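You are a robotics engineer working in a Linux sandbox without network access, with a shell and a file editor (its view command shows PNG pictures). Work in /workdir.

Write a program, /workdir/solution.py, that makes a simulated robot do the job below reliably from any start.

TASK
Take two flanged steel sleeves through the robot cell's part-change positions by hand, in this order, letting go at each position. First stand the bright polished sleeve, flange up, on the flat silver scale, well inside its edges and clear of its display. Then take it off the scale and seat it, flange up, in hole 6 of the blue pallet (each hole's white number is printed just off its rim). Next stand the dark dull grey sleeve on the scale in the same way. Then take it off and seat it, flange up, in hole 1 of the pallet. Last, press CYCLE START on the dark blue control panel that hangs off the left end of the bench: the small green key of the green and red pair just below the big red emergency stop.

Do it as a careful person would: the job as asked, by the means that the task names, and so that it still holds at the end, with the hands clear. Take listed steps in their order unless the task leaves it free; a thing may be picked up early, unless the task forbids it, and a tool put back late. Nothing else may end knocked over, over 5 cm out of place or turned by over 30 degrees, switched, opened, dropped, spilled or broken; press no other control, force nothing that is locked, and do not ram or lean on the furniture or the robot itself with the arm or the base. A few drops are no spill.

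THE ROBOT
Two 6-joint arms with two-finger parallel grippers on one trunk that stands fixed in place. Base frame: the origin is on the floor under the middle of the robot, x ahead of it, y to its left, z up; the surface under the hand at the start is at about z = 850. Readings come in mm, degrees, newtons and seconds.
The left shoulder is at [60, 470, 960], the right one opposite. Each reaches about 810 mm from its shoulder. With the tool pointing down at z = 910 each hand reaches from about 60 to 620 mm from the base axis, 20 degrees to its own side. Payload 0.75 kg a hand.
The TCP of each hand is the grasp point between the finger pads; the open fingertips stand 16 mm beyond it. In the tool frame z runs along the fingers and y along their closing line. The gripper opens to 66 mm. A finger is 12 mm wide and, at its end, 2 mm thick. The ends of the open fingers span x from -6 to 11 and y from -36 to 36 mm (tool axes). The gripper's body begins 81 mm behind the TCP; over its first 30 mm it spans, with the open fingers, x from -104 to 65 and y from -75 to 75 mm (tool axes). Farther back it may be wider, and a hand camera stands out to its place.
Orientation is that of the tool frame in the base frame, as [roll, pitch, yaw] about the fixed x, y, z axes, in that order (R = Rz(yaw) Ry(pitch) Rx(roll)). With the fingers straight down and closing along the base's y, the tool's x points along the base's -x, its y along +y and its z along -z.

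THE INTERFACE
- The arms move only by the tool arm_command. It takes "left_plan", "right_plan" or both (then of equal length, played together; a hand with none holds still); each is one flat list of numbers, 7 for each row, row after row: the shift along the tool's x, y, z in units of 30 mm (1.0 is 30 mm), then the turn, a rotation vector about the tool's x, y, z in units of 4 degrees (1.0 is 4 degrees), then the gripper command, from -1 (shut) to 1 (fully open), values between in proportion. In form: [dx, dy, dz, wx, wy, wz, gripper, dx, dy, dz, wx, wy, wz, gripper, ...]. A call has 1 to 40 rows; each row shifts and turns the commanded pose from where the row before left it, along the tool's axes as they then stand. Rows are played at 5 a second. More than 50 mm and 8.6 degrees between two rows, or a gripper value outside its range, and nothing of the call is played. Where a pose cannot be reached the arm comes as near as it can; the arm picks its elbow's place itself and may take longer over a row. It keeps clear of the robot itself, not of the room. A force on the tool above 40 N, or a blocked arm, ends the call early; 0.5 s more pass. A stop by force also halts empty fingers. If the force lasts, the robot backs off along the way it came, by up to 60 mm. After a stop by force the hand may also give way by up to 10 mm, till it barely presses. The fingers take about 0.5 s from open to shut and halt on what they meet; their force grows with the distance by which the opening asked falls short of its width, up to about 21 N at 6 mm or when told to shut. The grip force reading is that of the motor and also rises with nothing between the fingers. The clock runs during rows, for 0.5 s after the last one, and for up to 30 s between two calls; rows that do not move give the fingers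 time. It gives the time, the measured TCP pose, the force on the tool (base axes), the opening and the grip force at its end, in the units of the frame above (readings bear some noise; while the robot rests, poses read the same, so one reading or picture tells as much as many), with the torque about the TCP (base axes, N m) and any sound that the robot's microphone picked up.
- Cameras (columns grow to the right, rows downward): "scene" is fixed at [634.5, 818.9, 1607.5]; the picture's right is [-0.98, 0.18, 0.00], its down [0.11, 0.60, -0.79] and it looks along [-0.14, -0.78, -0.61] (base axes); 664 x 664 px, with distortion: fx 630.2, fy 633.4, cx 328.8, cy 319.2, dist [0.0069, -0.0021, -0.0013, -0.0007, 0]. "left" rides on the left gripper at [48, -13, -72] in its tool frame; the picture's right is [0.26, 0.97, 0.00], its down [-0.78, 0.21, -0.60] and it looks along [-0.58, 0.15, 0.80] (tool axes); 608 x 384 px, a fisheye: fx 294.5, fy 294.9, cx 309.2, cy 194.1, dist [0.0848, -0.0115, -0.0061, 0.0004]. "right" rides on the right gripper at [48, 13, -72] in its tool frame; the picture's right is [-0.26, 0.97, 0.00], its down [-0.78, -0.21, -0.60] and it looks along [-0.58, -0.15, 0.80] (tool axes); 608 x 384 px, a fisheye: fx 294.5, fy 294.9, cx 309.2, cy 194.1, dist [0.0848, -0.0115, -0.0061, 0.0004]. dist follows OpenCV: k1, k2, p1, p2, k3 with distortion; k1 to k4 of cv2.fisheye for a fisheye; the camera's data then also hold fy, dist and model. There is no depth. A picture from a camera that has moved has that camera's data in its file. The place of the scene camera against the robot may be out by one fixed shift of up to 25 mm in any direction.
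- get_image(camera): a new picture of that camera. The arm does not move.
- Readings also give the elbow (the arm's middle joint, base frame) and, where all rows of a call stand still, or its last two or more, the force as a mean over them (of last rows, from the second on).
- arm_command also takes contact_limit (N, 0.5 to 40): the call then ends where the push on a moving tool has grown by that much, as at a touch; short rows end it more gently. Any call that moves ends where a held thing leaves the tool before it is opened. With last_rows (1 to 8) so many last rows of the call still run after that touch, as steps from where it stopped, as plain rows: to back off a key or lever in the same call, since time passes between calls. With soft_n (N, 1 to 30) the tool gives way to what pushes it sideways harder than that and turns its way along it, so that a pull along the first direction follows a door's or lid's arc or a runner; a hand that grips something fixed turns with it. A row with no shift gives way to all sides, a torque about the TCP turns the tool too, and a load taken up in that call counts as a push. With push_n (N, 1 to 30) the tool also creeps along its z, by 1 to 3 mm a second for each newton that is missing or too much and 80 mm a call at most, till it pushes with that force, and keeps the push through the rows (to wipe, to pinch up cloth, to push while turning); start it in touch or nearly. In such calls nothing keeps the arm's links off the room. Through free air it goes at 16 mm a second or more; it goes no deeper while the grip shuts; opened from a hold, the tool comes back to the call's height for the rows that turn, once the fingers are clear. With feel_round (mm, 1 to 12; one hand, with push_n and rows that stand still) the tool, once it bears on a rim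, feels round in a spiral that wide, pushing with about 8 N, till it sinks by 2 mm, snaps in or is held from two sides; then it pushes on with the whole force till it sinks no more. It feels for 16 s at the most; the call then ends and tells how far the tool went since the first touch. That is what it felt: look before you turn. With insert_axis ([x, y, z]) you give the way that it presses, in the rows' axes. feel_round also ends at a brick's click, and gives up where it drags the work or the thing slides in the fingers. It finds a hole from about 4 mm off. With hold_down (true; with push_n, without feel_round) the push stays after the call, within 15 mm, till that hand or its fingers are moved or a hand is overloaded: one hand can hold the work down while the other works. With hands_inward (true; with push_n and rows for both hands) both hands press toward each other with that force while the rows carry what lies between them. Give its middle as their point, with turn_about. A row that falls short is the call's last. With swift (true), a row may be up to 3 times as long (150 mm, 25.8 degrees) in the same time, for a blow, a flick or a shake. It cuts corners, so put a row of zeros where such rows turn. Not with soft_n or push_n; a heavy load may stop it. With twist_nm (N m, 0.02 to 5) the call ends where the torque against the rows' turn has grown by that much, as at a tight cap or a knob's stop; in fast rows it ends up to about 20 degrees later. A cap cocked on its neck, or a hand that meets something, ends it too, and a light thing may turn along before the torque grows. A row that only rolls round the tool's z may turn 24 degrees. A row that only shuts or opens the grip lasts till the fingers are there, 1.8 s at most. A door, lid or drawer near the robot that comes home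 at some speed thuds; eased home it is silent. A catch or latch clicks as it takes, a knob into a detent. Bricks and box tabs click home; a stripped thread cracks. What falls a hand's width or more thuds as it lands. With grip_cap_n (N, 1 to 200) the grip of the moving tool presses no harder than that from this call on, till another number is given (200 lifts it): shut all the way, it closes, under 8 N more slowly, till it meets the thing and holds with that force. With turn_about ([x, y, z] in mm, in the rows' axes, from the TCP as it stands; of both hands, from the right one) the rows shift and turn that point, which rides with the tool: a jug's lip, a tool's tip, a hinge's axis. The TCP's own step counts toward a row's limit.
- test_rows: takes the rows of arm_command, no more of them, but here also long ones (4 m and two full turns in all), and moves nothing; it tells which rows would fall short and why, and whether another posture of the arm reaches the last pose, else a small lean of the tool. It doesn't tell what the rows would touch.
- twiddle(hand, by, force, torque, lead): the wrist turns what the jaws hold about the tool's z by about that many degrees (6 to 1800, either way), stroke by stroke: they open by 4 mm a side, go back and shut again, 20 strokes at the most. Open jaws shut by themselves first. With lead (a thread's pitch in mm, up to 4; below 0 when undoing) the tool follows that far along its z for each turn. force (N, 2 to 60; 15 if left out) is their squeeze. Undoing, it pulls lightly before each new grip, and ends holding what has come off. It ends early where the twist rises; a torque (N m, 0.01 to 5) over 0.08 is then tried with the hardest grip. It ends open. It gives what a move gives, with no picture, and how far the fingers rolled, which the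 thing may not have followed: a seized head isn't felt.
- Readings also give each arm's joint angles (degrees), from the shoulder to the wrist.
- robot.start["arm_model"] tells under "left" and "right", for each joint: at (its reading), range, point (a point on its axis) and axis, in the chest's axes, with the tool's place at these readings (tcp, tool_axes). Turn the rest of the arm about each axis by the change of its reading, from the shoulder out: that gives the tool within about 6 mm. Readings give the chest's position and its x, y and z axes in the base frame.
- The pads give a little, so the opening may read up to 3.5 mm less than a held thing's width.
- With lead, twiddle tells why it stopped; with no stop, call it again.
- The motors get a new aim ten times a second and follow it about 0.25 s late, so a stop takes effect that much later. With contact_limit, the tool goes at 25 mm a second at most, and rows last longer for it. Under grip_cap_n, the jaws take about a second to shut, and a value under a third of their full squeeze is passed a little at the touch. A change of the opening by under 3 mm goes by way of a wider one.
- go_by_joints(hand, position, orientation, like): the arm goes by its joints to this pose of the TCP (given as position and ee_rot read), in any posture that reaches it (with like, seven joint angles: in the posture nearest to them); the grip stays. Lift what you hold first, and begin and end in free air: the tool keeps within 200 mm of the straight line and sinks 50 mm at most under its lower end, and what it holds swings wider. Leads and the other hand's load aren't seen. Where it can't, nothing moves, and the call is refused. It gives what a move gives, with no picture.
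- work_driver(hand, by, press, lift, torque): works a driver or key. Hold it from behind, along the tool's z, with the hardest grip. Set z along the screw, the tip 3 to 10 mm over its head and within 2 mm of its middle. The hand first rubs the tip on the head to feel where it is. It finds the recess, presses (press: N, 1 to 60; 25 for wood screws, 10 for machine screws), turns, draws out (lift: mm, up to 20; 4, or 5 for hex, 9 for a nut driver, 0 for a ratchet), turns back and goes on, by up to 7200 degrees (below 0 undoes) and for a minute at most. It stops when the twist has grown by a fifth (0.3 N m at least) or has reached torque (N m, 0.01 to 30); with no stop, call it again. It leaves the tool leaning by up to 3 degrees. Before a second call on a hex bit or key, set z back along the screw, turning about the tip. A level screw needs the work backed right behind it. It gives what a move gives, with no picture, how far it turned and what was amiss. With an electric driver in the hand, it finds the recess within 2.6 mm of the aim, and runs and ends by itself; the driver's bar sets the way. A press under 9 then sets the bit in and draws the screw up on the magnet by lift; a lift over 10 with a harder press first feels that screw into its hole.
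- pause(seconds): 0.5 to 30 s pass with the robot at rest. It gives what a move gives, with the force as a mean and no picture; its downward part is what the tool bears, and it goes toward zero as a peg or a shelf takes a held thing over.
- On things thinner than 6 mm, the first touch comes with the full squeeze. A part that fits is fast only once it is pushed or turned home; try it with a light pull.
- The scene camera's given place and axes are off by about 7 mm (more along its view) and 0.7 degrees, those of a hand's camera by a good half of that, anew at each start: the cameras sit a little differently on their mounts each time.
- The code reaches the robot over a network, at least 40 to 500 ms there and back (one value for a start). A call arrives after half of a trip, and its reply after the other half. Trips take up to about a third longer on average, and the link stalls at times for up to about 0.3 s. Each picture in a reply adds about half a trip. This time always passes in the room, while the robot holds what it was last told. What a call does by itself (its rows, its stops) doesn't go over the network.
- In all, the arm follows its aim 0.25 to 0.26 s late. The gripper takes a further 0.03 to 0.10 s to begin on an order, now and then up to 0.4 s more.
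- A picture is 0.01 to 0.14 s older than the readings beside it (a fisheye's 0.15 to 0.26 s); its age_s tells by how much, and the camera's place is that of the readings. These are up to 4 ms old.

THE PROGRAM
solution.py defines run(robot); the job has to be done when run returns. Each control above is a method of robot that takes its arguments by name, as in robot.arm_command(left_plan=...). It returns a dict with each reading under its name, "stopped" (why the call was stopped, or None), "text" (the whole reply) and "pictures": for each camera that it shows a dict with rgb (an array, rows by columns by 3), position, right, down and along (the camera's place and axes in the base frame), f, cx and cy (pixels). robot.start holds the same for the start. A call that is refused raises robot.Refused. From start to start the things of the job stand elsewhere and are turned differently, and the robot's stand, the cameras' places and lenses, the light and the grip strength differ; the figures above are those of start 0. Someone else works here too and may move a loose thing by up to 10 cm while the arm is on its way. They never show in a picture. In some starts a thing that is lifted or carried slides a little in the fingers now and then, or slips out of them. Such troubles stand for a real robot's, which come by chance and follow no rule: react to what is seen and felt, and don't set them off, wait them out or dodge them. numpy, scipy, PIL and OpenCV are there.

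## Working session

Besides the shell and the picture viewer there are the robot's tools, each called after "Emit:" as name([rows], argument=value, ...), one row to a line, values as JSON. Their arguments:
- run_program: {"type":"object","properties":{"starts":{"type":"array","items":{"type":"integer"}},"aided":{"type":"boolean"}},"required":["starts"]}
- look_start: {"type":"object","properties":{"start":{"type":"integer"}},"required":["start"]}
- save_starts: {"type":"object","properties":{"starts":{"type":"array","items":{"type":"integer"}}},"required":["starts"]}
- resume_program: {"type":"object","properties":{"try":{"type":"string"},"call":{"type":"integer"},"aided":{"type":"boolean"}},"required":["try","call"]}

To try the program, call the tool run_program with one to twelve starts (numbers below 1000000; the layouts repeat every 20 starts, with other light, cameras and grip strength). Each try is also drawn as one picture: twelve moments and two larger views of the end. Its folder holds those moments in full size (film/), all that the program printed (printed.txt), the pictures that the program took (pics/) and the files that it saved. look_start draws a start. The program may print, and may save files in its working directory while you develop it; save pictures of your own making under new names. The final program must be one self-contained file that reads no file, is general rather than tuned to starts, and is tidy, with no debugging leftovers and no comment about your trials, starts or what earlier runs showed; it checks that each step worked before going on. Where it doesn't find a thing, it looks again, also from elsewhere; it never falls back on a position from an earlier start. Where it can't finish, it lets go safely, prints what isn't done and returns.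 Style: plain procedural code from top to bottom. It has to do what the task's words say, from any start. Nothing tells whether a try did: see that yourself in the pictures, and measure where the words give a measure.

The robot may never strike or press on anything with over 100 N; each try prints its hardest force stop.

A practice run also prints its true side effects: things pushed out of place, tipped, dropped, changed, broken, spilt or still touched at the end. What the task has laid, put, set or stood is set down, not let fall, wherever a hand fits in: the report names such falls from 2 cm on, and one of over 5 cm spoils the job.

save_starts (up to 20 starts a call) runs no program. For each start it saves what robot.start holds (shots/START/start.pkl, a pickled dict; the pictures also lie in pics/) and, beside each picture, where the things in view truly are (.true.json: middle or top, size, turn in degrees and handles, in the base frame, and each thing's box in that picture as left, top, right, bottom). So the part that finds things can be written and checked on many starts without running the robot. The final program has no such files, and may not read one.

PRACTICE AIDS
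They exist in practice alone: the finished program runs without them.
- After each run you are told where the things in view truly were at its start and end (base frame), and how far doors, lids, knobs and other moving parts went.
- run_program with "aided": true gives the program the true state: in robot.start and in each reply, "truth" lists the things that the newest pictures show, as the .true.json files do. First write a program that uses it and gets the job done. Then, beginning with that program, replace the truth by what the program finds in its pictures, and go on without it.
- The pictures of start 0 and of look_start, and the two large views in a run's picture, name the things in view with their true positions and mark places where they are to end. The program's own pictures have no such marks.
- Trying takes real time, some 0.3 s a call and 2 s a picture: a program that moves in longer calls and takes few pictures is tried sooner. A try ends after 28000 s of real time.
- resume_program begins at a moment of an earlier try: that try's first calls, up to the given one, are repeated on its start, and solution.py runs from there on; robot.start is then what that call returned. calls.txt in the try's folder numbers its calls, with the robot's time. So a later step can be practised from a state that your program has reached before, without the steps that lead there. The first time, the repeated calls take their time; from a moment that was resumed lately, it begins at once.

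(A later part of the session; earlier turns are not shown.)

```bash
cd /workdir && ls && wc -l dev/*.py && cat dev/build.sh && cat dev/mot.py
```

```text
dev
pics
runs
shots
solution.py
start0
    24 dev/dbg.py
    41 dev/exp1.py
    23 dev/exp2.py
    22 dev/exp3.py
    72 dev/fing.py
    74 dev/fing2.py
    12 dev/fk.py
    12 dev/fr.py
    30 dev/fr2.py
    26 dev/fr3.py
    36 dev/geo.py
   506 dev/job.py
   465 dev/job_old.py
    19 dev/jq.py
    13 dev/kin.py
  1189 dev/last_solution.py
    11 dev/ld.py
     9 dev/lw.py
     5 dev/mont.py
   200 dev/mot.py
   178 dev/mot_old.py
    11 dev/rv.py
    15 dev/sheet.py
    13 dev/t1.py
     9 dev/t10.py
    43 dev/t11.py
    12 dev/t12.py
    24 dev/t13.py
    22 dev/t14.py
    19 dev/t15.py
    20 dev/t16.py
     9 dev/t17.py
    21 dev/t18.py
    15 dev/t2.py
    11 dev/t3.py
    11 dev/t4.py
    51 dev/t5.py
    11 dev/t6.py
    22 dev/t7.py
    13 dev/t8.py
    20 dev/t9.py
    12 dev/tr.py
   366 dev/vis.py
   121 dev/vis2.py
  3838 total
#!/bin/sh
# build.sh        -> solution.py with logging;  build.sh final -> without
cd /workdir
if [ "$1" = final ]; then cat dev/vis.py dev/vis2.py dev/mot.py dev/job.py | grep -v '# DBG$' > solution.py
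else cat dev/vis.py dev/vis2.py dev/dbg.py dev/mot.py dev/job.py > solution.py; fi
python3 -m pyflakes solution.py 2>/dev/null; python3 -c "import ast;ast.parse(open('solution.py').read())"


WRIST_TO_TCP = 200.0
# Distances from shoulder to wrist. On an arm that is nearly straight, the joints' friction reads as a
# large force on the tool, and the more so under load.
ARM_LIMIT, EASY_REACH, LOADED_REACH = 590.0, 575.0, 552.0
GRASP_POINT = np.array([3.0, 0.0, 2.0])
LEVEL = np.array([1.0, 1.0, 0.0])


class Unfinished(Exception):
    pass


def tool_axes(heading, tilt):
    """The fingers lean from straight down by tilt toward heading, and close on a level line."""
    return turn([0, 0, heading]) @ turn([0, -tilt, 0]) @ np.diag([-1.0, 1.0, -1.0])


def heading_of(v):
    return np.degrees(np.arctan2(v[1], v[0]))


def righting(axis):
    """The smallest turn that makes axis point up."""
    normal = np.cross(axis, UP)
    return turn(np.degrees(np.arctan2(np.linalg.norm(normal), axis[2])) * unit(normal + 1e-12))


def take_readings(arm, reply):
    hand = arm["hand"]
    arm["p"] = np.array(reply[hand + "_position"], float) + arm["shift"]
    arm["R"] = arm["twist"] @ Rotation.from_euler("xyz", reply[hand + "_ee_rot"], degrees=True).as_matrix()
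    arm["opening"] = reply[hand + "_grip_width"]
    arm["force"] = np.array(reply[hand + "_wrist_force"], float)


def make_arm(robot, hand):
    """twist and shift turn the motors' readings into the pose that the camera shows; aim is the commanded pose."""
    start = robot.start
    arm = dict(robot=robot, hand=hand, twist=np.eye(3), shift=np.zeros(3), grip=1.0, held=None, parked=True,
               shoulder=np.add(start["arm_model"][hand]["point"][1], start["chest position"]))
    take_readings(arm, start)
    arm["aim_p"], arm["aim_R"] = arm["p"], arm["R"]
    arm["mount"] = calibrate_camera(hand, start["pictures"][hand])
    return arm


def wrist_of(arm, p, motor_R):
    return p - WRIST_TO_TCP * motor_R[:, 2] - arm["shoulder"]


def within_reach(arm, p, motor_R):
    """The nearest place to p, at its height, that leaves the elbow a little bent."""
    wrist = wrist_of(arm, p, motor_R)
    excess = np.hypot(*wrist[:2]) - np.sqrt(max(ARM_LIMIT ** 2 - wrist[2] ** 2, 1.0))
    return p - max(excess, 0.0) * unit(wrist * LEVEL)


def facing(arm, p, R):
    """R turned about the vertical so that the wrist need not bend sideways to hold it at p."""
    outward = unit((p - arm["shoulder"]) * LEVEL)
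    sideways = arm["twist"] @ np.cross(UP, outward)
    R = turn((heading_of(sideways) - heading_of(R[:, 1])) * UP) @ R
    lean, off = R[:, 2] @ outward, R[:, 2] @ sideways
    return turn(-np.degrees(off * lean / (lean ** 2 + 0.03)) * UP) @ R


def leaning(arm, p, tilt):
    return facing(arm, p, tool_axes(0, tilt))


def tilt_to_reach(arm, p, reach=EASY_REACH):
    """How far the fingers have to lean outward for the tool to get to p."""
    tilts = np.arange(0.0, 76.0)
    wrist = wrist_of(arm, p, np.zeros((3, 3)))
    outward = unit(wrist * LEVEL)
    fingers = np.outer(np.sin(np.radians(tilts)), outward) - np.outer(np.cos(np.radians(tilts)), UP)
    reached = np.linalg.norm(wrist - WRIST_TO_TCP * fingers @ arm["twist"], axis=1) < reach
    return tilts[reached.argmax()] if reached.any() else np.inf


def steer(arm, poses, speed, still=1, **options):
    """Leads the commanded pose through the poses, at most speed mm a row. Tells what stopped it, if anything."""
    rows, p, R = [], arm["aim_p"], arm["aim_R"]
    for goal_p, goal_R in poses:
        from_p, from_R, swing = p, R, turn_of(R.T @ goal_R)
        count = int(np.ceil(1.3 * max(np.linalg.norm(goal_p - p) / speed, np.linalg.norm(swing) / min(5, speed / 3), 0.1)))
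        for t in np.linspace(0, 1, count + 1)[1:]:
            t -= 0.6 * np.sin(2 * np.pi * t) / (2 * np.pi)
            next_R = from_R @ turn(t * swing)
            next_p = within_reach(arm, from_p + t * (goal_p - from_p), next_R)
            rows.append([*(R.T @ (next_p - p) / 30), *(turn_of(R.T @ next_R) / 4), arm["grip"]])
            p, R = next_p, next_R
    rows += [[0, 0, 0, 0, 0, 0, arm["grip"]]] * still
    for first in range(0, len(rows), 40):
        plan = [float(value) for row in rows[first:first + 40] for value in row]
        reply = arm["robot"].arm_command(**{arm["hand"] + "_plan": plan}, **options)
        take_readings(arm, reply)
        dbg_call(arm, reply, p, R)  # DBG
        if reply["stopped"]:
            dbg("STOPPED", reply["stopped"][:90], arm["p"], arm["force"])  # DBG
            arm["aim_p"], arm["aim_R"] = arm["p"], arm["twist"].T @ arm["R"]
            return reply["stopped"]
    arm["aim_p"], arm["aim_R"] = p, R
    return None


def travel(arm, poses, speed=25.0):
    """A move through free air; the aim lies above the poses by as much as the arm sags."""
    arm["parked"] = False
    return steer(arm, [(p + 9 * UP, arm["twist"].T @ R) for p, R in poses], speed)


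def turned_aim(arm, swing):
    return arm["twist"].T @ turn(swing) @ arm["twist"] @ arm["aim_R"]


def nudge(arm, shift, swing=(0, 0, 0), speed=6.0):
    return steer(arm, [(arm["aim_p"] + shift, turned_aim(arm, swing))], speed)


def turn_to(arm, R):
    return turn_of(R @ arm["R"].T)


def wrist_now(arm):
    return wrist_of(arm, arm["p"], arm["twist"].T @ arm["R"])


def stroke(arm, degrees, stretch, R):
    """Swings the arm up about its shoulder and lengthens it by stretch, with the tool turning back toward R."""
    wrist = wrist_of(arm, arm["aim_p"], arm["aim_R"])
    swing = turn(degrees * unit(np.cross(wrist, UP)))
    aim_R = swing @ turned_aim(arm, turn_to(arm, R))
    return steer(arm, [(arm["shoulder"] + swing @ (wrist + stretch * unit(wrist)) + WRIST_TO_TCP * aim_R[:, 2], aim_R)], 9.0)


def settle(arm, p, R, level=0.8, height=1.5, angle=0.8, tries=8):
    """Corrects the aim till the readings are at the pose. Tells whether they got there."""
    for attempt in range(tries + 1):
        shift, swing = p - arm["p"], turn_to(arm, R)
        if np.hypot(*shift[:2]) < level and abs(shift[2]) < height and np.linalg.norm(swing) < angle:
            dbg("   settled", attempt, shift, "lag", arm["p"] - arm["aim_p"])  # DBG
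            return True
        if attempt == tries or nudge(arm, shift, swing):
            dbg("   NOT settled", shift, swing, "lag", arm["p"] - arm["aim_p"])  # DBG
            return False


def go_over(arm, p, R):
    """Takes the empty hand to a pose, crossing the bench high enough to pass over what stands on it."""
    height = max(p[2], BENCH_Z + 150)
    rise = [(arm["p"] * LEVEL + height * UP, arm["R"])] if arm["p"][2] < height - 20 else []
    if np.linalg.norm((p - arm["p"]) * LEVEL) < 60:
        return travel(arm, [(p, R)])
    return travel(arm, rise + [(p * LEVEL + height * UP, R), (p, R)])


def park(arm):
    if not arm["parked"]:
        go_over(arm, arm["shoulder"] + [240, 0, 190], tool_axes(0, 0))
        arm["parked"] = True


def set_grip(arm, value):
    arm["grip"] = value
    return steer(arm, [], 1.0, still=3)


def look(arm):
    hand = arm["hand"]
    picture = arm["robot"].get_image(camera=hand)["pictures"][hand]
    dbg_look(arm)  # DBG
    return hand_view(hand, picture, arm["mount"], arm["opening"], arm["twist"], arm["shift"])


def look_at(arm, p, distance, tilt=10.0):
    """A picture with p between the fingers, about distance mm beyond them."""
    for tilt in np.arange(tilt, 60, 5):
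        R = leaning(arm, p, tilt)
        place = p - R @ [-0.15 * distance, 0, distance]
        if tilt_to_reach(arm, place) <= tilt:
            break
    go_over(arm, place, R)
    return look(arm)


def correct_twist(arm, view, correction, fits):
    """Turns the arm's idea of its tool, and with it the view and what was found in it."""
    arm["twist"], arm["R"] = correction @ arm["twist"], correction @ arm["R"]
    view["tool_R"] = correction @ view["tool_R"]
    for pose in [view] + fits:
        pose["p"], pose["R"] = view["tool_p"] + correction @ (pose["p"] - view["tool_p"]), correction @ pose["R"]


def correct_shift(arm, view, shift):
    for pose, keys in ((arm, ("shift", "p", "aim_p", "shoulder")), (view, ("p", "tool_p"))):
        for key in keys:
            pose[key] = pose[key] + shift
```

```bash
cd /workdir && cat dev/job.py
```

```text
WORK_CENTRE = np.array([420.0, 0.0, BENCH_Z])
PAN_CENTRE, PAN_ROOM, PAN_LIMIT = np.array([18.0, 0.0, 0.0]), np.array([24.0, 27.0]), np.array([39.0, 42.0])
# Flat spots between the pallet's holes, where a sleeve can rest while it changes hands.
RESTS = [np.array([x, y, 0.0]) for x in (-40, 0, 40) for y in (-39, 0, 39) if x == 0 or y != 0]
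HOLE_DEPTH, CLEARANCE = 22.0, 18.0
LEAST_TILT, MOST_EXACT_TILT, MOST_TILT = 15.0, 40.0, 63.0


def scene_view(cell):
    view = make_view(cell["robot"].get_image(camera="scene")["pictures"]["scene"])
    view["p"] = view["p"] + cell["scene_shift"]
    return view


def levelled(fit):
    return dict(p=fit["p"], R=righting(fit["R"][:, 2]) @ fit["R"])


def well_seen(fit, share, count):
    return fit is not None and fit["share"] > share and fit["share"] * fit["seen"] > count


def bench_height(cell):
    return cell["pallet"]["p"][2] - PALLET_TOP


def use(cell, hand):
    """The arm that is to work next; the other one gets out of its way."""
    for arm in cell["arms"].values():
        if arm["hand"] != hand:
            park(arm)
    return cell["arms"][hand]


def look_for_pallet(arm, guess):
    for offset in ((0, 0, 0), (0, 90, 0), (0, -90, 0), (100, 0, 0), (-80, 0, 0)):
        view = look_at(arm, guess + offset, 190)
        fit = find_pallet(view, guess + offset, 120)
        dbg("pallet", arm["hand"], fs(fit))  # DBG
        if well_seen(fit, 0.7, 110) and fit["R"][2, 2] > 0.98:
            return view, fit
    raise Unfinished("the pallet was not found")


def survey_pallet(cell):
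    """Finds the pallet and brings the scene camera and both hands into one frame by it."""
    from_scene = find_pallet(scene_view(cell), WORK_CENTRE + PALLET_TOP * UP, 250)
    dbg("pallet scene", fs(from_scene))  # DBG
    pallet = levelled(from_scene) if well_seen(from_scene, 0.55, 120) else None
    for hand in ("right", "left"):
        arm = use(cell, hand)
        view, fit = look_for_pallet(arm, WORK_CENTRE + PALLET_TOP * UP if pallet is None else pallet["p"])
        if pallet is None or np.linalg.norm(turn_of(pallet["R"] @ fit["R"].T)) > 10:
            pallet = levelled(fit)
        correct_twist(arm, view, pallet["R"] @ fit["R"].T, [fit])
        if hand == "right":
            pallet["p"] = fit["p"]
            cell["pallet"] = pallet
            if well_seen(from_scene, 0.55, 120):
                cell["scene_shift"] = cell["scene_shift"] + fit["p"] - from_scene["p"]
            survey_scale(cell)
        else:
            correct_shift(arm, view, pallet["p"] - fit["p"])
        dbg("twist", hand, turn_of(arm["twist"]), "shift", arm["shift"])  # DBG


def survey_scale(cell):
    level = WORK_CENTRE * LEVEL + (bench_height(cell) + SCALE_TOP) * UP
    guess = find_scale(cell["overview"], level, 350)["p"]
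    arm = use(cell, "right")
    for place in (guess, guess + [-50, 0, 0], level + [-50, -200, 0], level + [-50, -350, 0], level):
        nearer = place + 55 * unit((arm["shoulder"] - place) * LEVEL)
        fit = find_scale(look_at(arm, nearer, 250, 0.0), place, 150)
        dbg("scale", fs(fit))  # DBG
        if well_seen(fit, 0.7, 55) and fit["match"] > 0.45 and fit["display"] > 0.012:
            cell["scale"] = levelled(fit)
            return
    raise Unfinished("the scale was not found")


def sleeves_in(cell, view, centre, half, count):
    """The upright sleeves that a view shows, each with its brightness against that of the bench."""
    centre = centre * LEVEL + (bench_height(cell) + SLEEVE_HEIGHT) * UP
    image, free, _ = top_view(view, view["rgb"], centre - SLEEVE_HEIGHT * UP, 250, 5.0)
    wood = image[(free > 0.5) & (image[..., 0] > 1.25 * image[..., 2])]
    found = find_flanges(view, centre, half, (2, 15, 28), count)
    for fit in found:
        fit["shine"] = np.log(flange_brightness(view, fit) / (np.median(wood.mean(1)) if len(wood) else 128.0))
        dbg("   flange", fs(fit))  # DBG
    return found


def survey_sleeves(cell):
    """Finds both sleeves and tells the polished from the dull one."""
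    arm = use(cell, "left")
    from_scene = sleeves_in(cell, cell["overview"], WORK_CENTRE, 330, 4)
    places = [fit["p"] for fit in from_scene]
    places += [WORK_CENTRE + [x, y, SLEEVE_HEIGHT] for x, y in ((130, 120), (130, -30), (-40, 120), (-40, -100))]
    found = []
    for place in places:
        if len(found) < 2 and all(np.linalg.norm(place - fit["p"]) > 45 for fit in found):
            for fit in sleeves_in(cell, look_at(arm, place, 160), place, 130, 3):
                if all(np.linalg.norm(fit["p"] - other["p"]) > 45 for other in found):
                    found.append(fit)
    if len(found) < 2:
        raise Unfinished("a sleeve was not found standing")
    found = sorted(found, key=lambda fit: -fit["rings"])[:2]
    contrast = found[0]["shine"] - found[1]["shine"]
    twins = [[other for other in from_scene if np.linalg.norm(other["p"] - fit["p"]) < 45] for fit in found]
    if all(twins):
        contrast += twins[0][0]["shine"] - twins[1][0]["shine"]
    dbg("contrast", contrast)  # DBG
    for name, top in cell["sleeves"].items():
        stayed = [np.linalg.norm(fit["p"] - top) < 20 for fit in found]
        contrast += (1.5 if name == "polished" else -1.5) * (int(stayed[0]) - int(stayed[1]))
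    polished, dull = found if contrast > 0 else found[::-1]
    cell["sleeves"] = {"polished": polished["p"], "dull": dull["p"]}


def survey(cell):
    for arm in cell["arms"].values():
        park(arm)
    cell["overview"] = scene_view(cell)
    before = cell["scene_shift"]
    survey_pallet(cell)
    cell["overview"]["p"] = cell["overview"]["p"] + cell["scene_shift"] - before
    survey_sleeves(cell)


def seat_of(cell, hole):
    """Where the top of a sleeve is when it sits in this hole."""
    return cell["pallet"]["p"] + cell["pallet"]["R"] @ HOLES[hole] + (SLEEVE_HEIGHT - HOLE_DEPTH) * UP


def place_of(cell, top):
    """Where a sleeve with this top stands: a hole's number, "scale", "pallet" or "bench"."""
    for hole in HOLES:
        off = top - seat_of(cell, hole)
        if np.hypot(*off[:2]) < 10 and abs(off[2]) < 7:
            return hole
    for place, centre, half in (("scale", PAN_CENTRE, PAN_LIMIT), ("pallet", 0.0, PALLET_HALF)):
        off = (top - cell[place]["p"]) @ cell[place]["R"] - centre
        if (np.abs(off[:2]) < half).all() and abs(off[2] - SLEEVE_HEIGHT) < 9:
            return place
    return "bench"


def others(cell, name):
    return [top for key, top in cell["sleeves"].items() if key != name]


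def grasp_pose(top, R):
    return top - FLANGE_THICKNESS / 2 * UP - R @ GRASP_POINT


def spots_at(cell, name, place):
    """Where the top of a sleeve may come to be at a place, each with the cost of choosing it."""
    if place in HOLES:
        return [(seat_of(cell, place), 0.0)]
    if place == "scale":
        offsets = np.mgrid[-1:1.1:0.5, -1:1.1:0.5, 0:1].reshape(3, -1).T * [*PAN_ROOM, 0]
        spots = [(PAN_CENTRE + offset, 0.15 * np.linalg.norm(offset)) for offset in offsets]
    else:
        spots = [(rest, 0.5 * (56 - min(np.linalg.norm(rest - hole) for hole in HOLES.values()))) for rest in RESTS]
    spots = [(cell[place]["p"] + cell[place]["R"] @ spot + SLEEVE_HEIGHT * UP, cost) for spot, cost in spots]
    return [spot for spot in spots if all(np.linalg.norm(spot[0] - other) > 85 for other in others(cell, name))]


def strain(cell, arm, start, end, place):
    """How awkward it is for an arm to take a sleeve from start to end, and the tilt of its fingers for that."""
    height = cell["pallet"]["p"][2] + CLEARANCE + SLEEVE_HEIGHT - FLANGE_THICKNESS / 2
    take, put = (tilt_to_reach(arm, top * LEVEL + height * UP, LOADED_REACH) for top in (start, end))
    if tilt_to_reach(arm, start, ARM_LIMIT - 2) <= MOST_TILT:
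        take = min(take, MOST_TILT)
    tilt = max(LEAST_TILT, take, put)
    if tilt > (MOST_TILT if place == "pallet" else MOST_EXACT_TILT):
        return np.inf, tilt
    over_fixture = arm["hand"] == "right" and tilt > 30 and place_of(cell, start) == "bench"
    return max(tilt, 25) + 80 * over_fixture + 40 * cell["mishaps"].count((arm["hand"], place)), tilt


def ways(cell, name, start, place):
    """All the ways to take a sleeve from start to a place in one move: cost, hand, tilt and spot."""
    found = []
    for spot, cost in spots_at(cell, name, place):
        for hand, arm in cell["arms"].items():
            awkward, tilt = strain(cell, arm, start, spot, place)
            if awkward < np.inf:
                found.append((cost + awkward, hand, tilt, spot))
    return found


def plan_move(cell, name, goal, after):
    """Hand, tilt, spot and place of the next move: to goal itself, or to a rest from which goal is easier."""
    plans = []
    for place, onward, detour in ((goal, after, 70), ("pallet", goal, 300)):
        for cost, hand, tilt, spot in ways(cell, name, cell["sleeves"][name], place):
            rest_of_way = min([way[0] for way in ways(cell, name, spot, onward)] + [detour]) if onward else 0
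            plans.append((cost + rest_of_way + (60 if after and place == "pallet" else 0), hand, tilt, spot, place))
    if not plans:
        raise Unfinished(f"the {name} sleeve is out of reach")
    best = min(plans, key=lambda plan: plan[0])
    dbg("PLAN", name, cell["sleeves"][name], place_of(cell, cell["sleeves"][name]), "->", *best)  # DBG
    return best[1:]


def hide_sleeve(view, p, R):
    for radius, depths in ((FLANGE_RADIUS, (0, FLANGE_THICKNESS)), (BODY_RADIUS, (0, SLEEVE_HEIGHT))):
        hide(view, np.vstack([ring(radius + 0.5, 24, -depth)[0] for depth in depths]) @ R.T + p, 5)


def align(cell, arm, view, place, fits=()):
    """Corrects the arm's idea of its pose, and the fits with it, by the scale or pallet. Tells whether that was seen."""
    if place == "scale":
        thing = cell["scale"]
        fit = fit_scale(view, thing["p"], thing["R"], 8)
    else:
        thing = cell["pallet"]
        fit = max((fit_pallet(view, thing["p"] + shift, thing["R"], (8, 8, 5, 2, 2, 2), (14, 10, 7, 4, 3, 2, 2))
                   for shift in ((0, 0, 0), (8, 0, 0), (-8, 0, 0), (0, 8, 0), (0, -8, 0))), key=lambda f: f["share"] * f["seen"])
    dbg("   align", place, fs(fit), "off", fit["p"] - thing["p"])  # DBG
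    if not well_seen(fit, 0.6, 22):
        return False
    if place != "scale":
        correct_twist(arm, view, righting(fit["R"][:, 2]), [fit, *fits])
        correct_twist(arm, view, thing["R"] @ fit["R"].T, [fit, *fits])
    correct_shift(arm, view, thing["p"] - fit["p"])
    for other in fits:
        other["p"] = other["p"] + thing["p"] - fit["p"]
    return True


def sight_sleeve(cell, arm, name, spread):
    """Looks at a standing sleeve, which also shows the arm where up is. Tells whether it is about where it was."""
    view = look(arm)
    top = cell["sleeves"][name]
    fit = fit_flange(view, top, np.eye(3), spread)
    dbg("   sight", fs(fit), "off", fit["p"] - top)  # DBG
    if not well_seen(fit, 0.6, 100) or fit["R"][2, 2] < np.cos(np.radians(7)):
        return False
    correct_twist(arm, view, righting(fit["R"][:, 2]), [fit])
    place = place_of(cell, top)
    if place != "bench" and spread > 6:
        for other in others(cell, name) + [fit["p"]]:
            hide_sleeve(view, other, np.eye(3))
        align(cell, arm, view, place, [fit])
    cell["sleeves"][name] = fit["p"]
    return True


def holding(arm):
    return abs(arm["opening"] - 2 * FLANGE_RADIUS + 1.5) < 3.5


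def held_pose(arm, view):
    return view["tool_p"] + view["tool_R"] @ arm["held"][0], view["tool_R"] @ arm["held"][1]


def sight_held(arm, view):
    """Updates the pose of the held sleeve in the tool's frame. Tells whether it was seen."""
    p, R = held_pose(arm, view)
    for spread, lean in ((4, 3), (12, 8)):
        fit = fit_flange(view, p, R, spread, lean)
        dbg("   held", fs(fit), "tool", view["tool_R"].T @ (fit["p"] - view["tool_p"]))  # DBG
        if well_seen(fit, 0.65, 80):
            arm["held"] = view["tool_R"].T @ (fit["p"] - view["tool_p"]), view["tool_R"].T @ fit["R"]
            return True
    return False


def let_go(arm):
    arm["held"] = None
    set_grip(arm, 1.0)
    nudge(arm, 22 * UP - 12 * arm["R"][:, 2])
    nudge(arm, 30 * UP - 50 * arm["R"][:, 2], speed=15.0)


def grasp(cell, arm, name, tilt):
    """Closes the fingers on a sleeve's flange. Tells whether it is held."""
    R = leaning(arm, cell["sleeves"][name], tilt)
    go_over(arm, grasp_pose(cell["sleeves"][name], R) - 70 * R[:, 2] + 35 * UP, R)
    for spread, back, rise in ((22, 38, 0.9 * max(tilt - 25, 0)), (6, 0, 0)):
        if not sight_sleeve(cell, arm, name, spread):
            return False
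        top = cell["sleeves"][name]
        R = leaning(arm, top, tilt)
        settle(arm, grasp_pose(top, R) - back * R[:, 2] + rise * UP, R, 1.0 + back / 40, 1.5 + back / 12)
    off = (grasp_pose(top, R) - arm["p"]) @ R
    dbg("grasp off", off, "reach", np.linalg.norm(wrist_now(arm)))  # DBG
    if np.linalg.norm(off) < 4:
        arm["held"] = (top - arm["p"]) @ arm["R"], arm["R"].T
        set_grip(arm, -1.0)
        dbg("opening", arm["opening"])  # DBG
        if holding(arm):
            return True
    let_go(arm)
    return False


def outstretched(arm, margin):
    """Whether drawing a load straight in would make the joints' friction read as an overload."""
    leverage = np.linalg.norm((arm["p"] - arm["shoulder"]) * LEVEL) - 600
    return np.linalg.norm(wrist_now(arm)) + 0.37 * max(leverage, 0) > LOADED_REACH - margin


def draw_in(arm, height, margin):
    """Bends an outstretched arm under load: by turns the shoulder raises it above height, and the elbow lets it sink."""
    R, rising = arm["R"], True
    for _ in range(150):
        above = arm["p"][2] - height
        if not holding(arm) or (above > -3 and not outstretched(arm, margin)):
            break
        rising = above < (35 if rising else 5)
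        outward = arm["force"] @ unit(wrist_now(arm))
        if rising:
            stroke(arm, 1.1, 1.5 * (outward > 20), R)
        else:
            stroke(arm, -1.1, -4.0 * (outward < 12), R)
        dbg("    stroke", rising, arm["p"], "lag %.0f reach %.0f out %.0f F %.0f" % ((arm["p"] - arm["aim_p"])[2], np.linalg.norm(wrist_now(arm)), arm["force"] @ unit(wrist_now(arm)), np.linalg.norm(arm["force"])), turn_to(arm, R))  # DBG


def lift(arm, height):
    """Raises the held sleeve straight up by height, in steps that keep it over its spot. Tells whether it got there."""
    goal, R = arm["p"] + height * UP, arm["R"]
    for _ in range(24):
        shift = goal - arm["p"]
        dbg("    lift", shift, "lag", arm["p"] - arm["aim_p"], arm["force"], arm["opening"], turn_to(arm, R))  # DBG
        if shift[2] < 3 or not holding(arm) or nudge(arm, 0.8 * shift * LEVEL + 8 * UP, turn_to(arm, R)):
            break
    return holding(arm) and arm["p"][2] > goal[2] - 3


def lower(arm, goal, R, beyond=12.0):
    """Lowers the held sleeve straight down till it bears on something. Tells how far above goal the tool is then."""
    heights = [np.inf, np.inf]
    for _ in range(70):
        shift = goal - arm["p"]
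        heights.append(arm["p"][2])
        dbg("    lower", shift, "lag", arm["p"] - arm["aim_p"], arm["force"], arm["opening"])  # DBG
        bearing = arm["force"][2] > 8.5 and heights[-3] - heights[-1] < 2.5
        if bearing or shift[2] > beyond or not holding(arm) or nudge(arm, 0.6 * shift * LEVEL - 4 * UP, 0.6 * turn_to(arm, R)):
            break
    return arm["p"][2] - goal[2]


def carrying_pose(arm, top):
    """The pose of the tool that holds the sleeve upright with its top at top."""
    R = facing(arm, top, righting(arm["R"] @ arm["held"][1][:, 2]) @ arm["R"])
    return top - R @ arm["held"][0], R


def carry(cell, arm, name, spot):
    """Lifts the sleeve over what lies on its way and takes it to above spot. Tells whether it got there."""
    for attempt in range(3):
        way = np.linspace(arm["p"], spot, 30) * LEVEL
        tops = [spot * LEVEL + (cell["pallet"]["p"][2] + CLEARANCE + SLEEVE_HEIGHT) * UP]
        for other in others(cell, name):
            near = way[np.linalg.norm(way - other * LEVEL, axis=1) < 72]
            if len(near):
                tops.insert(0, near[-1] + (other[2] + CLEARANCE + SLEEVE_HEIGHT) * UP)
        poses = [carrying_pose(arm, top) for top in tops]
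        height = poses[0][0][2]
        if outstretched(arm, 20 * attempt):
            draw_in(arm, height, 20 * attempt + 4)
        if lift(arm, height - arm["p"][2]):
            sag, droop = (arm["aim_p"][2] - arm["p"][2]) * UP, arm["R"].T @ arm["twist"] @ arm["aim_R"]
            if not steer(arm, [(p + sag, arm["twist"].T @ R @ droop) for p, R in poses], 14.0 - 4 * attempt):
                dbg("carried", arm["p"], "lag", arm["p"] - arm["aim_p"], arm["opening"], "reach", np.linalg.norm(wrist_now(arm)))  # DBG
                return holding(arm)
    return False


def sight_place(cell, arm, name, place):
    """Looks at the held sleeve and at the place below it. Tells whether both were seen."""
    view = look(arm)
    top, axes = held_pose(arm, view)
    seen = (view["p"] - top) @ axes[:, 2] > 6 and sight_held(arm, view)
    hide_sleeve(view, *held_pose(arm, view))
    for other in others(cell, name):
        hide_sleeve(view, other, np.eye(3))
    return align(cell, arm, view, place) and seen


def set_down(cell, arm, name, place, spot):
    """Stands or seats the held sleeve at spot. Tells whether it has got there."""
    depth = HOLE_DEPTH if place in HOLES else 0.0
    hovers = ((20, 1.0), (9, 1.0), (7, 0.8)) if depth else ((12, 2.0),)
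    for _ in range(4):
        for gap, exactness in hovers:
            if not holding(arm) or not (sight_place(cell, arm, name, place) or place == "pallet"):
                return False
            settle(arm, *carrying_pose(arm, spot + (depth + gap) * UP), exactness, 4.0, tries=6)
        short = lower(arm, *carrying_pose(arm, spot))
        dbg("short", short)  # DBG
        if abs(short) < (7 if depth else 11) and holding(arm):
            cell["sleeves"][name] = spot
            return True
        lift(arm, depth + CLEARANCE - short)
    return False


def move_sleeve(cell, name, goal, after):
    """One move of a sleeve toward goal. Tells whether it ended where it was meant to."""
    hand, tilt, spot, place = plan_move(cell, name, goal, after)
    arm = use(cell, hand)
    if not grasp(cell, arm, name, tilt):
        return False
    placed = carry(cell, arm, name, spot) and set_down(cell, arm, name, place, spot)
    if not placed and holding(arm):
        cell["mishaps"].append((hand, place))
        rest = min(spots_at(cell, name, "pallet"), key=lambda spot: np.linalg.norm(spot[0] - arm["shoulder"]) + 8 * spot[1])[0]
        dbg("PUT BACK", rest)  # DBG
        if not (carry(cell, arm, name, rest) and set_down(cell, arm, name, "pallet", rest)):
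            lower(arm, arm["p"], arm["R"], 150.0)
    nudge(arm, 4 * UP)
    let_go(arm)
    placed = placed and sight_sleeve(cell, arm, name, 8)
    dbg("NOW", name, placed, cell["sleeves"][name], place_of(cell, cell["sleeves"][name]))  # DBG
    return placed and place_of(cell, cell["sleeves"][name]) == place


def bring(cell, name, goal, after=None):
    for _ in range(9):
        if place_of(cell, cell["sleeves"][name]) == goal:
            return
        if not move_sleeve(cell, name, goal, after):
            survey(cell)
    raise Unfinished(f"the {name} sleeve did not get to its place")


FINGERTIP = np.array([4.0, 0.0, 15.5])


def look_for_key(arm):
    for side, height, heading in ((-40, 170, -12), (-130, 170, -25), (0, 170, 10), (-40, 270, -12), (-40, 90, -12)):
        go_over(arm, arm["shoulder"] + [430, side, height], tool_axes(heading, 78))
        key = find_key(look(arm))
        dbg("key", fs(key))  # DBG
        if well_seen(key, 0.7, 70):
            return key
    raise Unfinished("the CYCLE START key was not found")


def pressing_axes(arm, key):
    """Fingers square to the panel, or turned from that toward the arm's own line as far as the reach demands."""
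    square = tool_axes(heading_of(key["R"][:, 0]), 90)
    line = key["p"] - arm["shoulder"]
    swing = turn_of(tool_axes(heading_of(line), 90 + np.degrees(np.arcsin(unit(line)[2]))) @ square.T)
    for part in np.linspace(0, 1, 11):
        R = turn(part * swing) @ square
        if np.linalg.norm(wrist_of(arm, key["p"] - R @ FINGERTIP, arm["twist"].T @ R)) < EASY_REACH:
            break
    return R


def press_cycle_start(cell):
    arm = use(cell, "left")
    key = look_for_key(arm)
    seen_from = arm["p"]
    arm["grip"] = -1.0
    for gap in (130, 60, 30):
        R = pressing_axes(arm, key)
        p = key["p"] - R @ (FINGERTIP + [0, 0, gap]) + 0.2 * gap * UP
        travel(arm, [(p, R)])
        settle(arm, p, R, 2.0, 4.0, 1.5, 4)
        view = look(arm)
        pairs = key_pairs(view)
        nearest = min(pairs, key=lambda pair: np.linalg.norm(pair[0] - key["p"]), default=(key["p"],))[0]
        fit = fit_key(view, nearest, key["R"], (10, 8, 8, 4, 4, 3))
        dbg("key", gap, fs(fit), "off", fit["p"] - key["p"])  # DBG
        if not well_seen(fit, 0.7, 45) or np.linalg.norm(fit["p"] - key["p"]) > 15 + 0.3 * gap:
            raise Unfinished("the CYCLE START key was lost from view")
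        way = arm["p"] - seen_from
        if gap > 50:
            correct_twist(arm, view, turn(np.degrees(np.cross(fit["p"] - key["p"], way) / (way @ way) * -1)), [fit])
        key, seen_from = fit, arm["p"]
    R = pressing_axes(arm, key)
    touch = key["p"] - R @ FINGERTIP
    settle(arm, touch - 10 * R[:, 2], R, 1.0, 2.0, 1.5)
    for _ in range(22):
        off = (touch - arm["p"]) @ R
        dbg("    press", off, "lag", (arm["p"] - arm["aim_p"]) @ R, arm["force"] @ R)  # DBG
        if (arm["force"] @ R[:, 2] < -30 and off[2] < 0) or off[2] < -10 or nudge(arm, R @ [0.7 * off[0], 0.7 * off[1], 1.5]):
            break
    look(arm)
    nudge(arm, -45 * R[:, 2] + 10 * UP)
    look(arm)
    travel(arm, [(touch - 200 * R[:, 2], R)])


def run(robot):
    cell = dict(robot=robot, arms={hand: make_arm(robot, hand) for hand in SIDE}, scene_shift=np.zeros(3),
                sleeves={}, mishaps=[])
    try:
        survey(cell)
        for name, hole in (("polished", 6), ("dull", 1)):
            bring(cell, name, "scale", hole)
            bring(cell, name, hole)
        press_cycle_start(cell)
    except Unfinished as reason:
        print("Not done:", reason)
        return
    for arm in cell["arms"].values():
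        park(arm)
```

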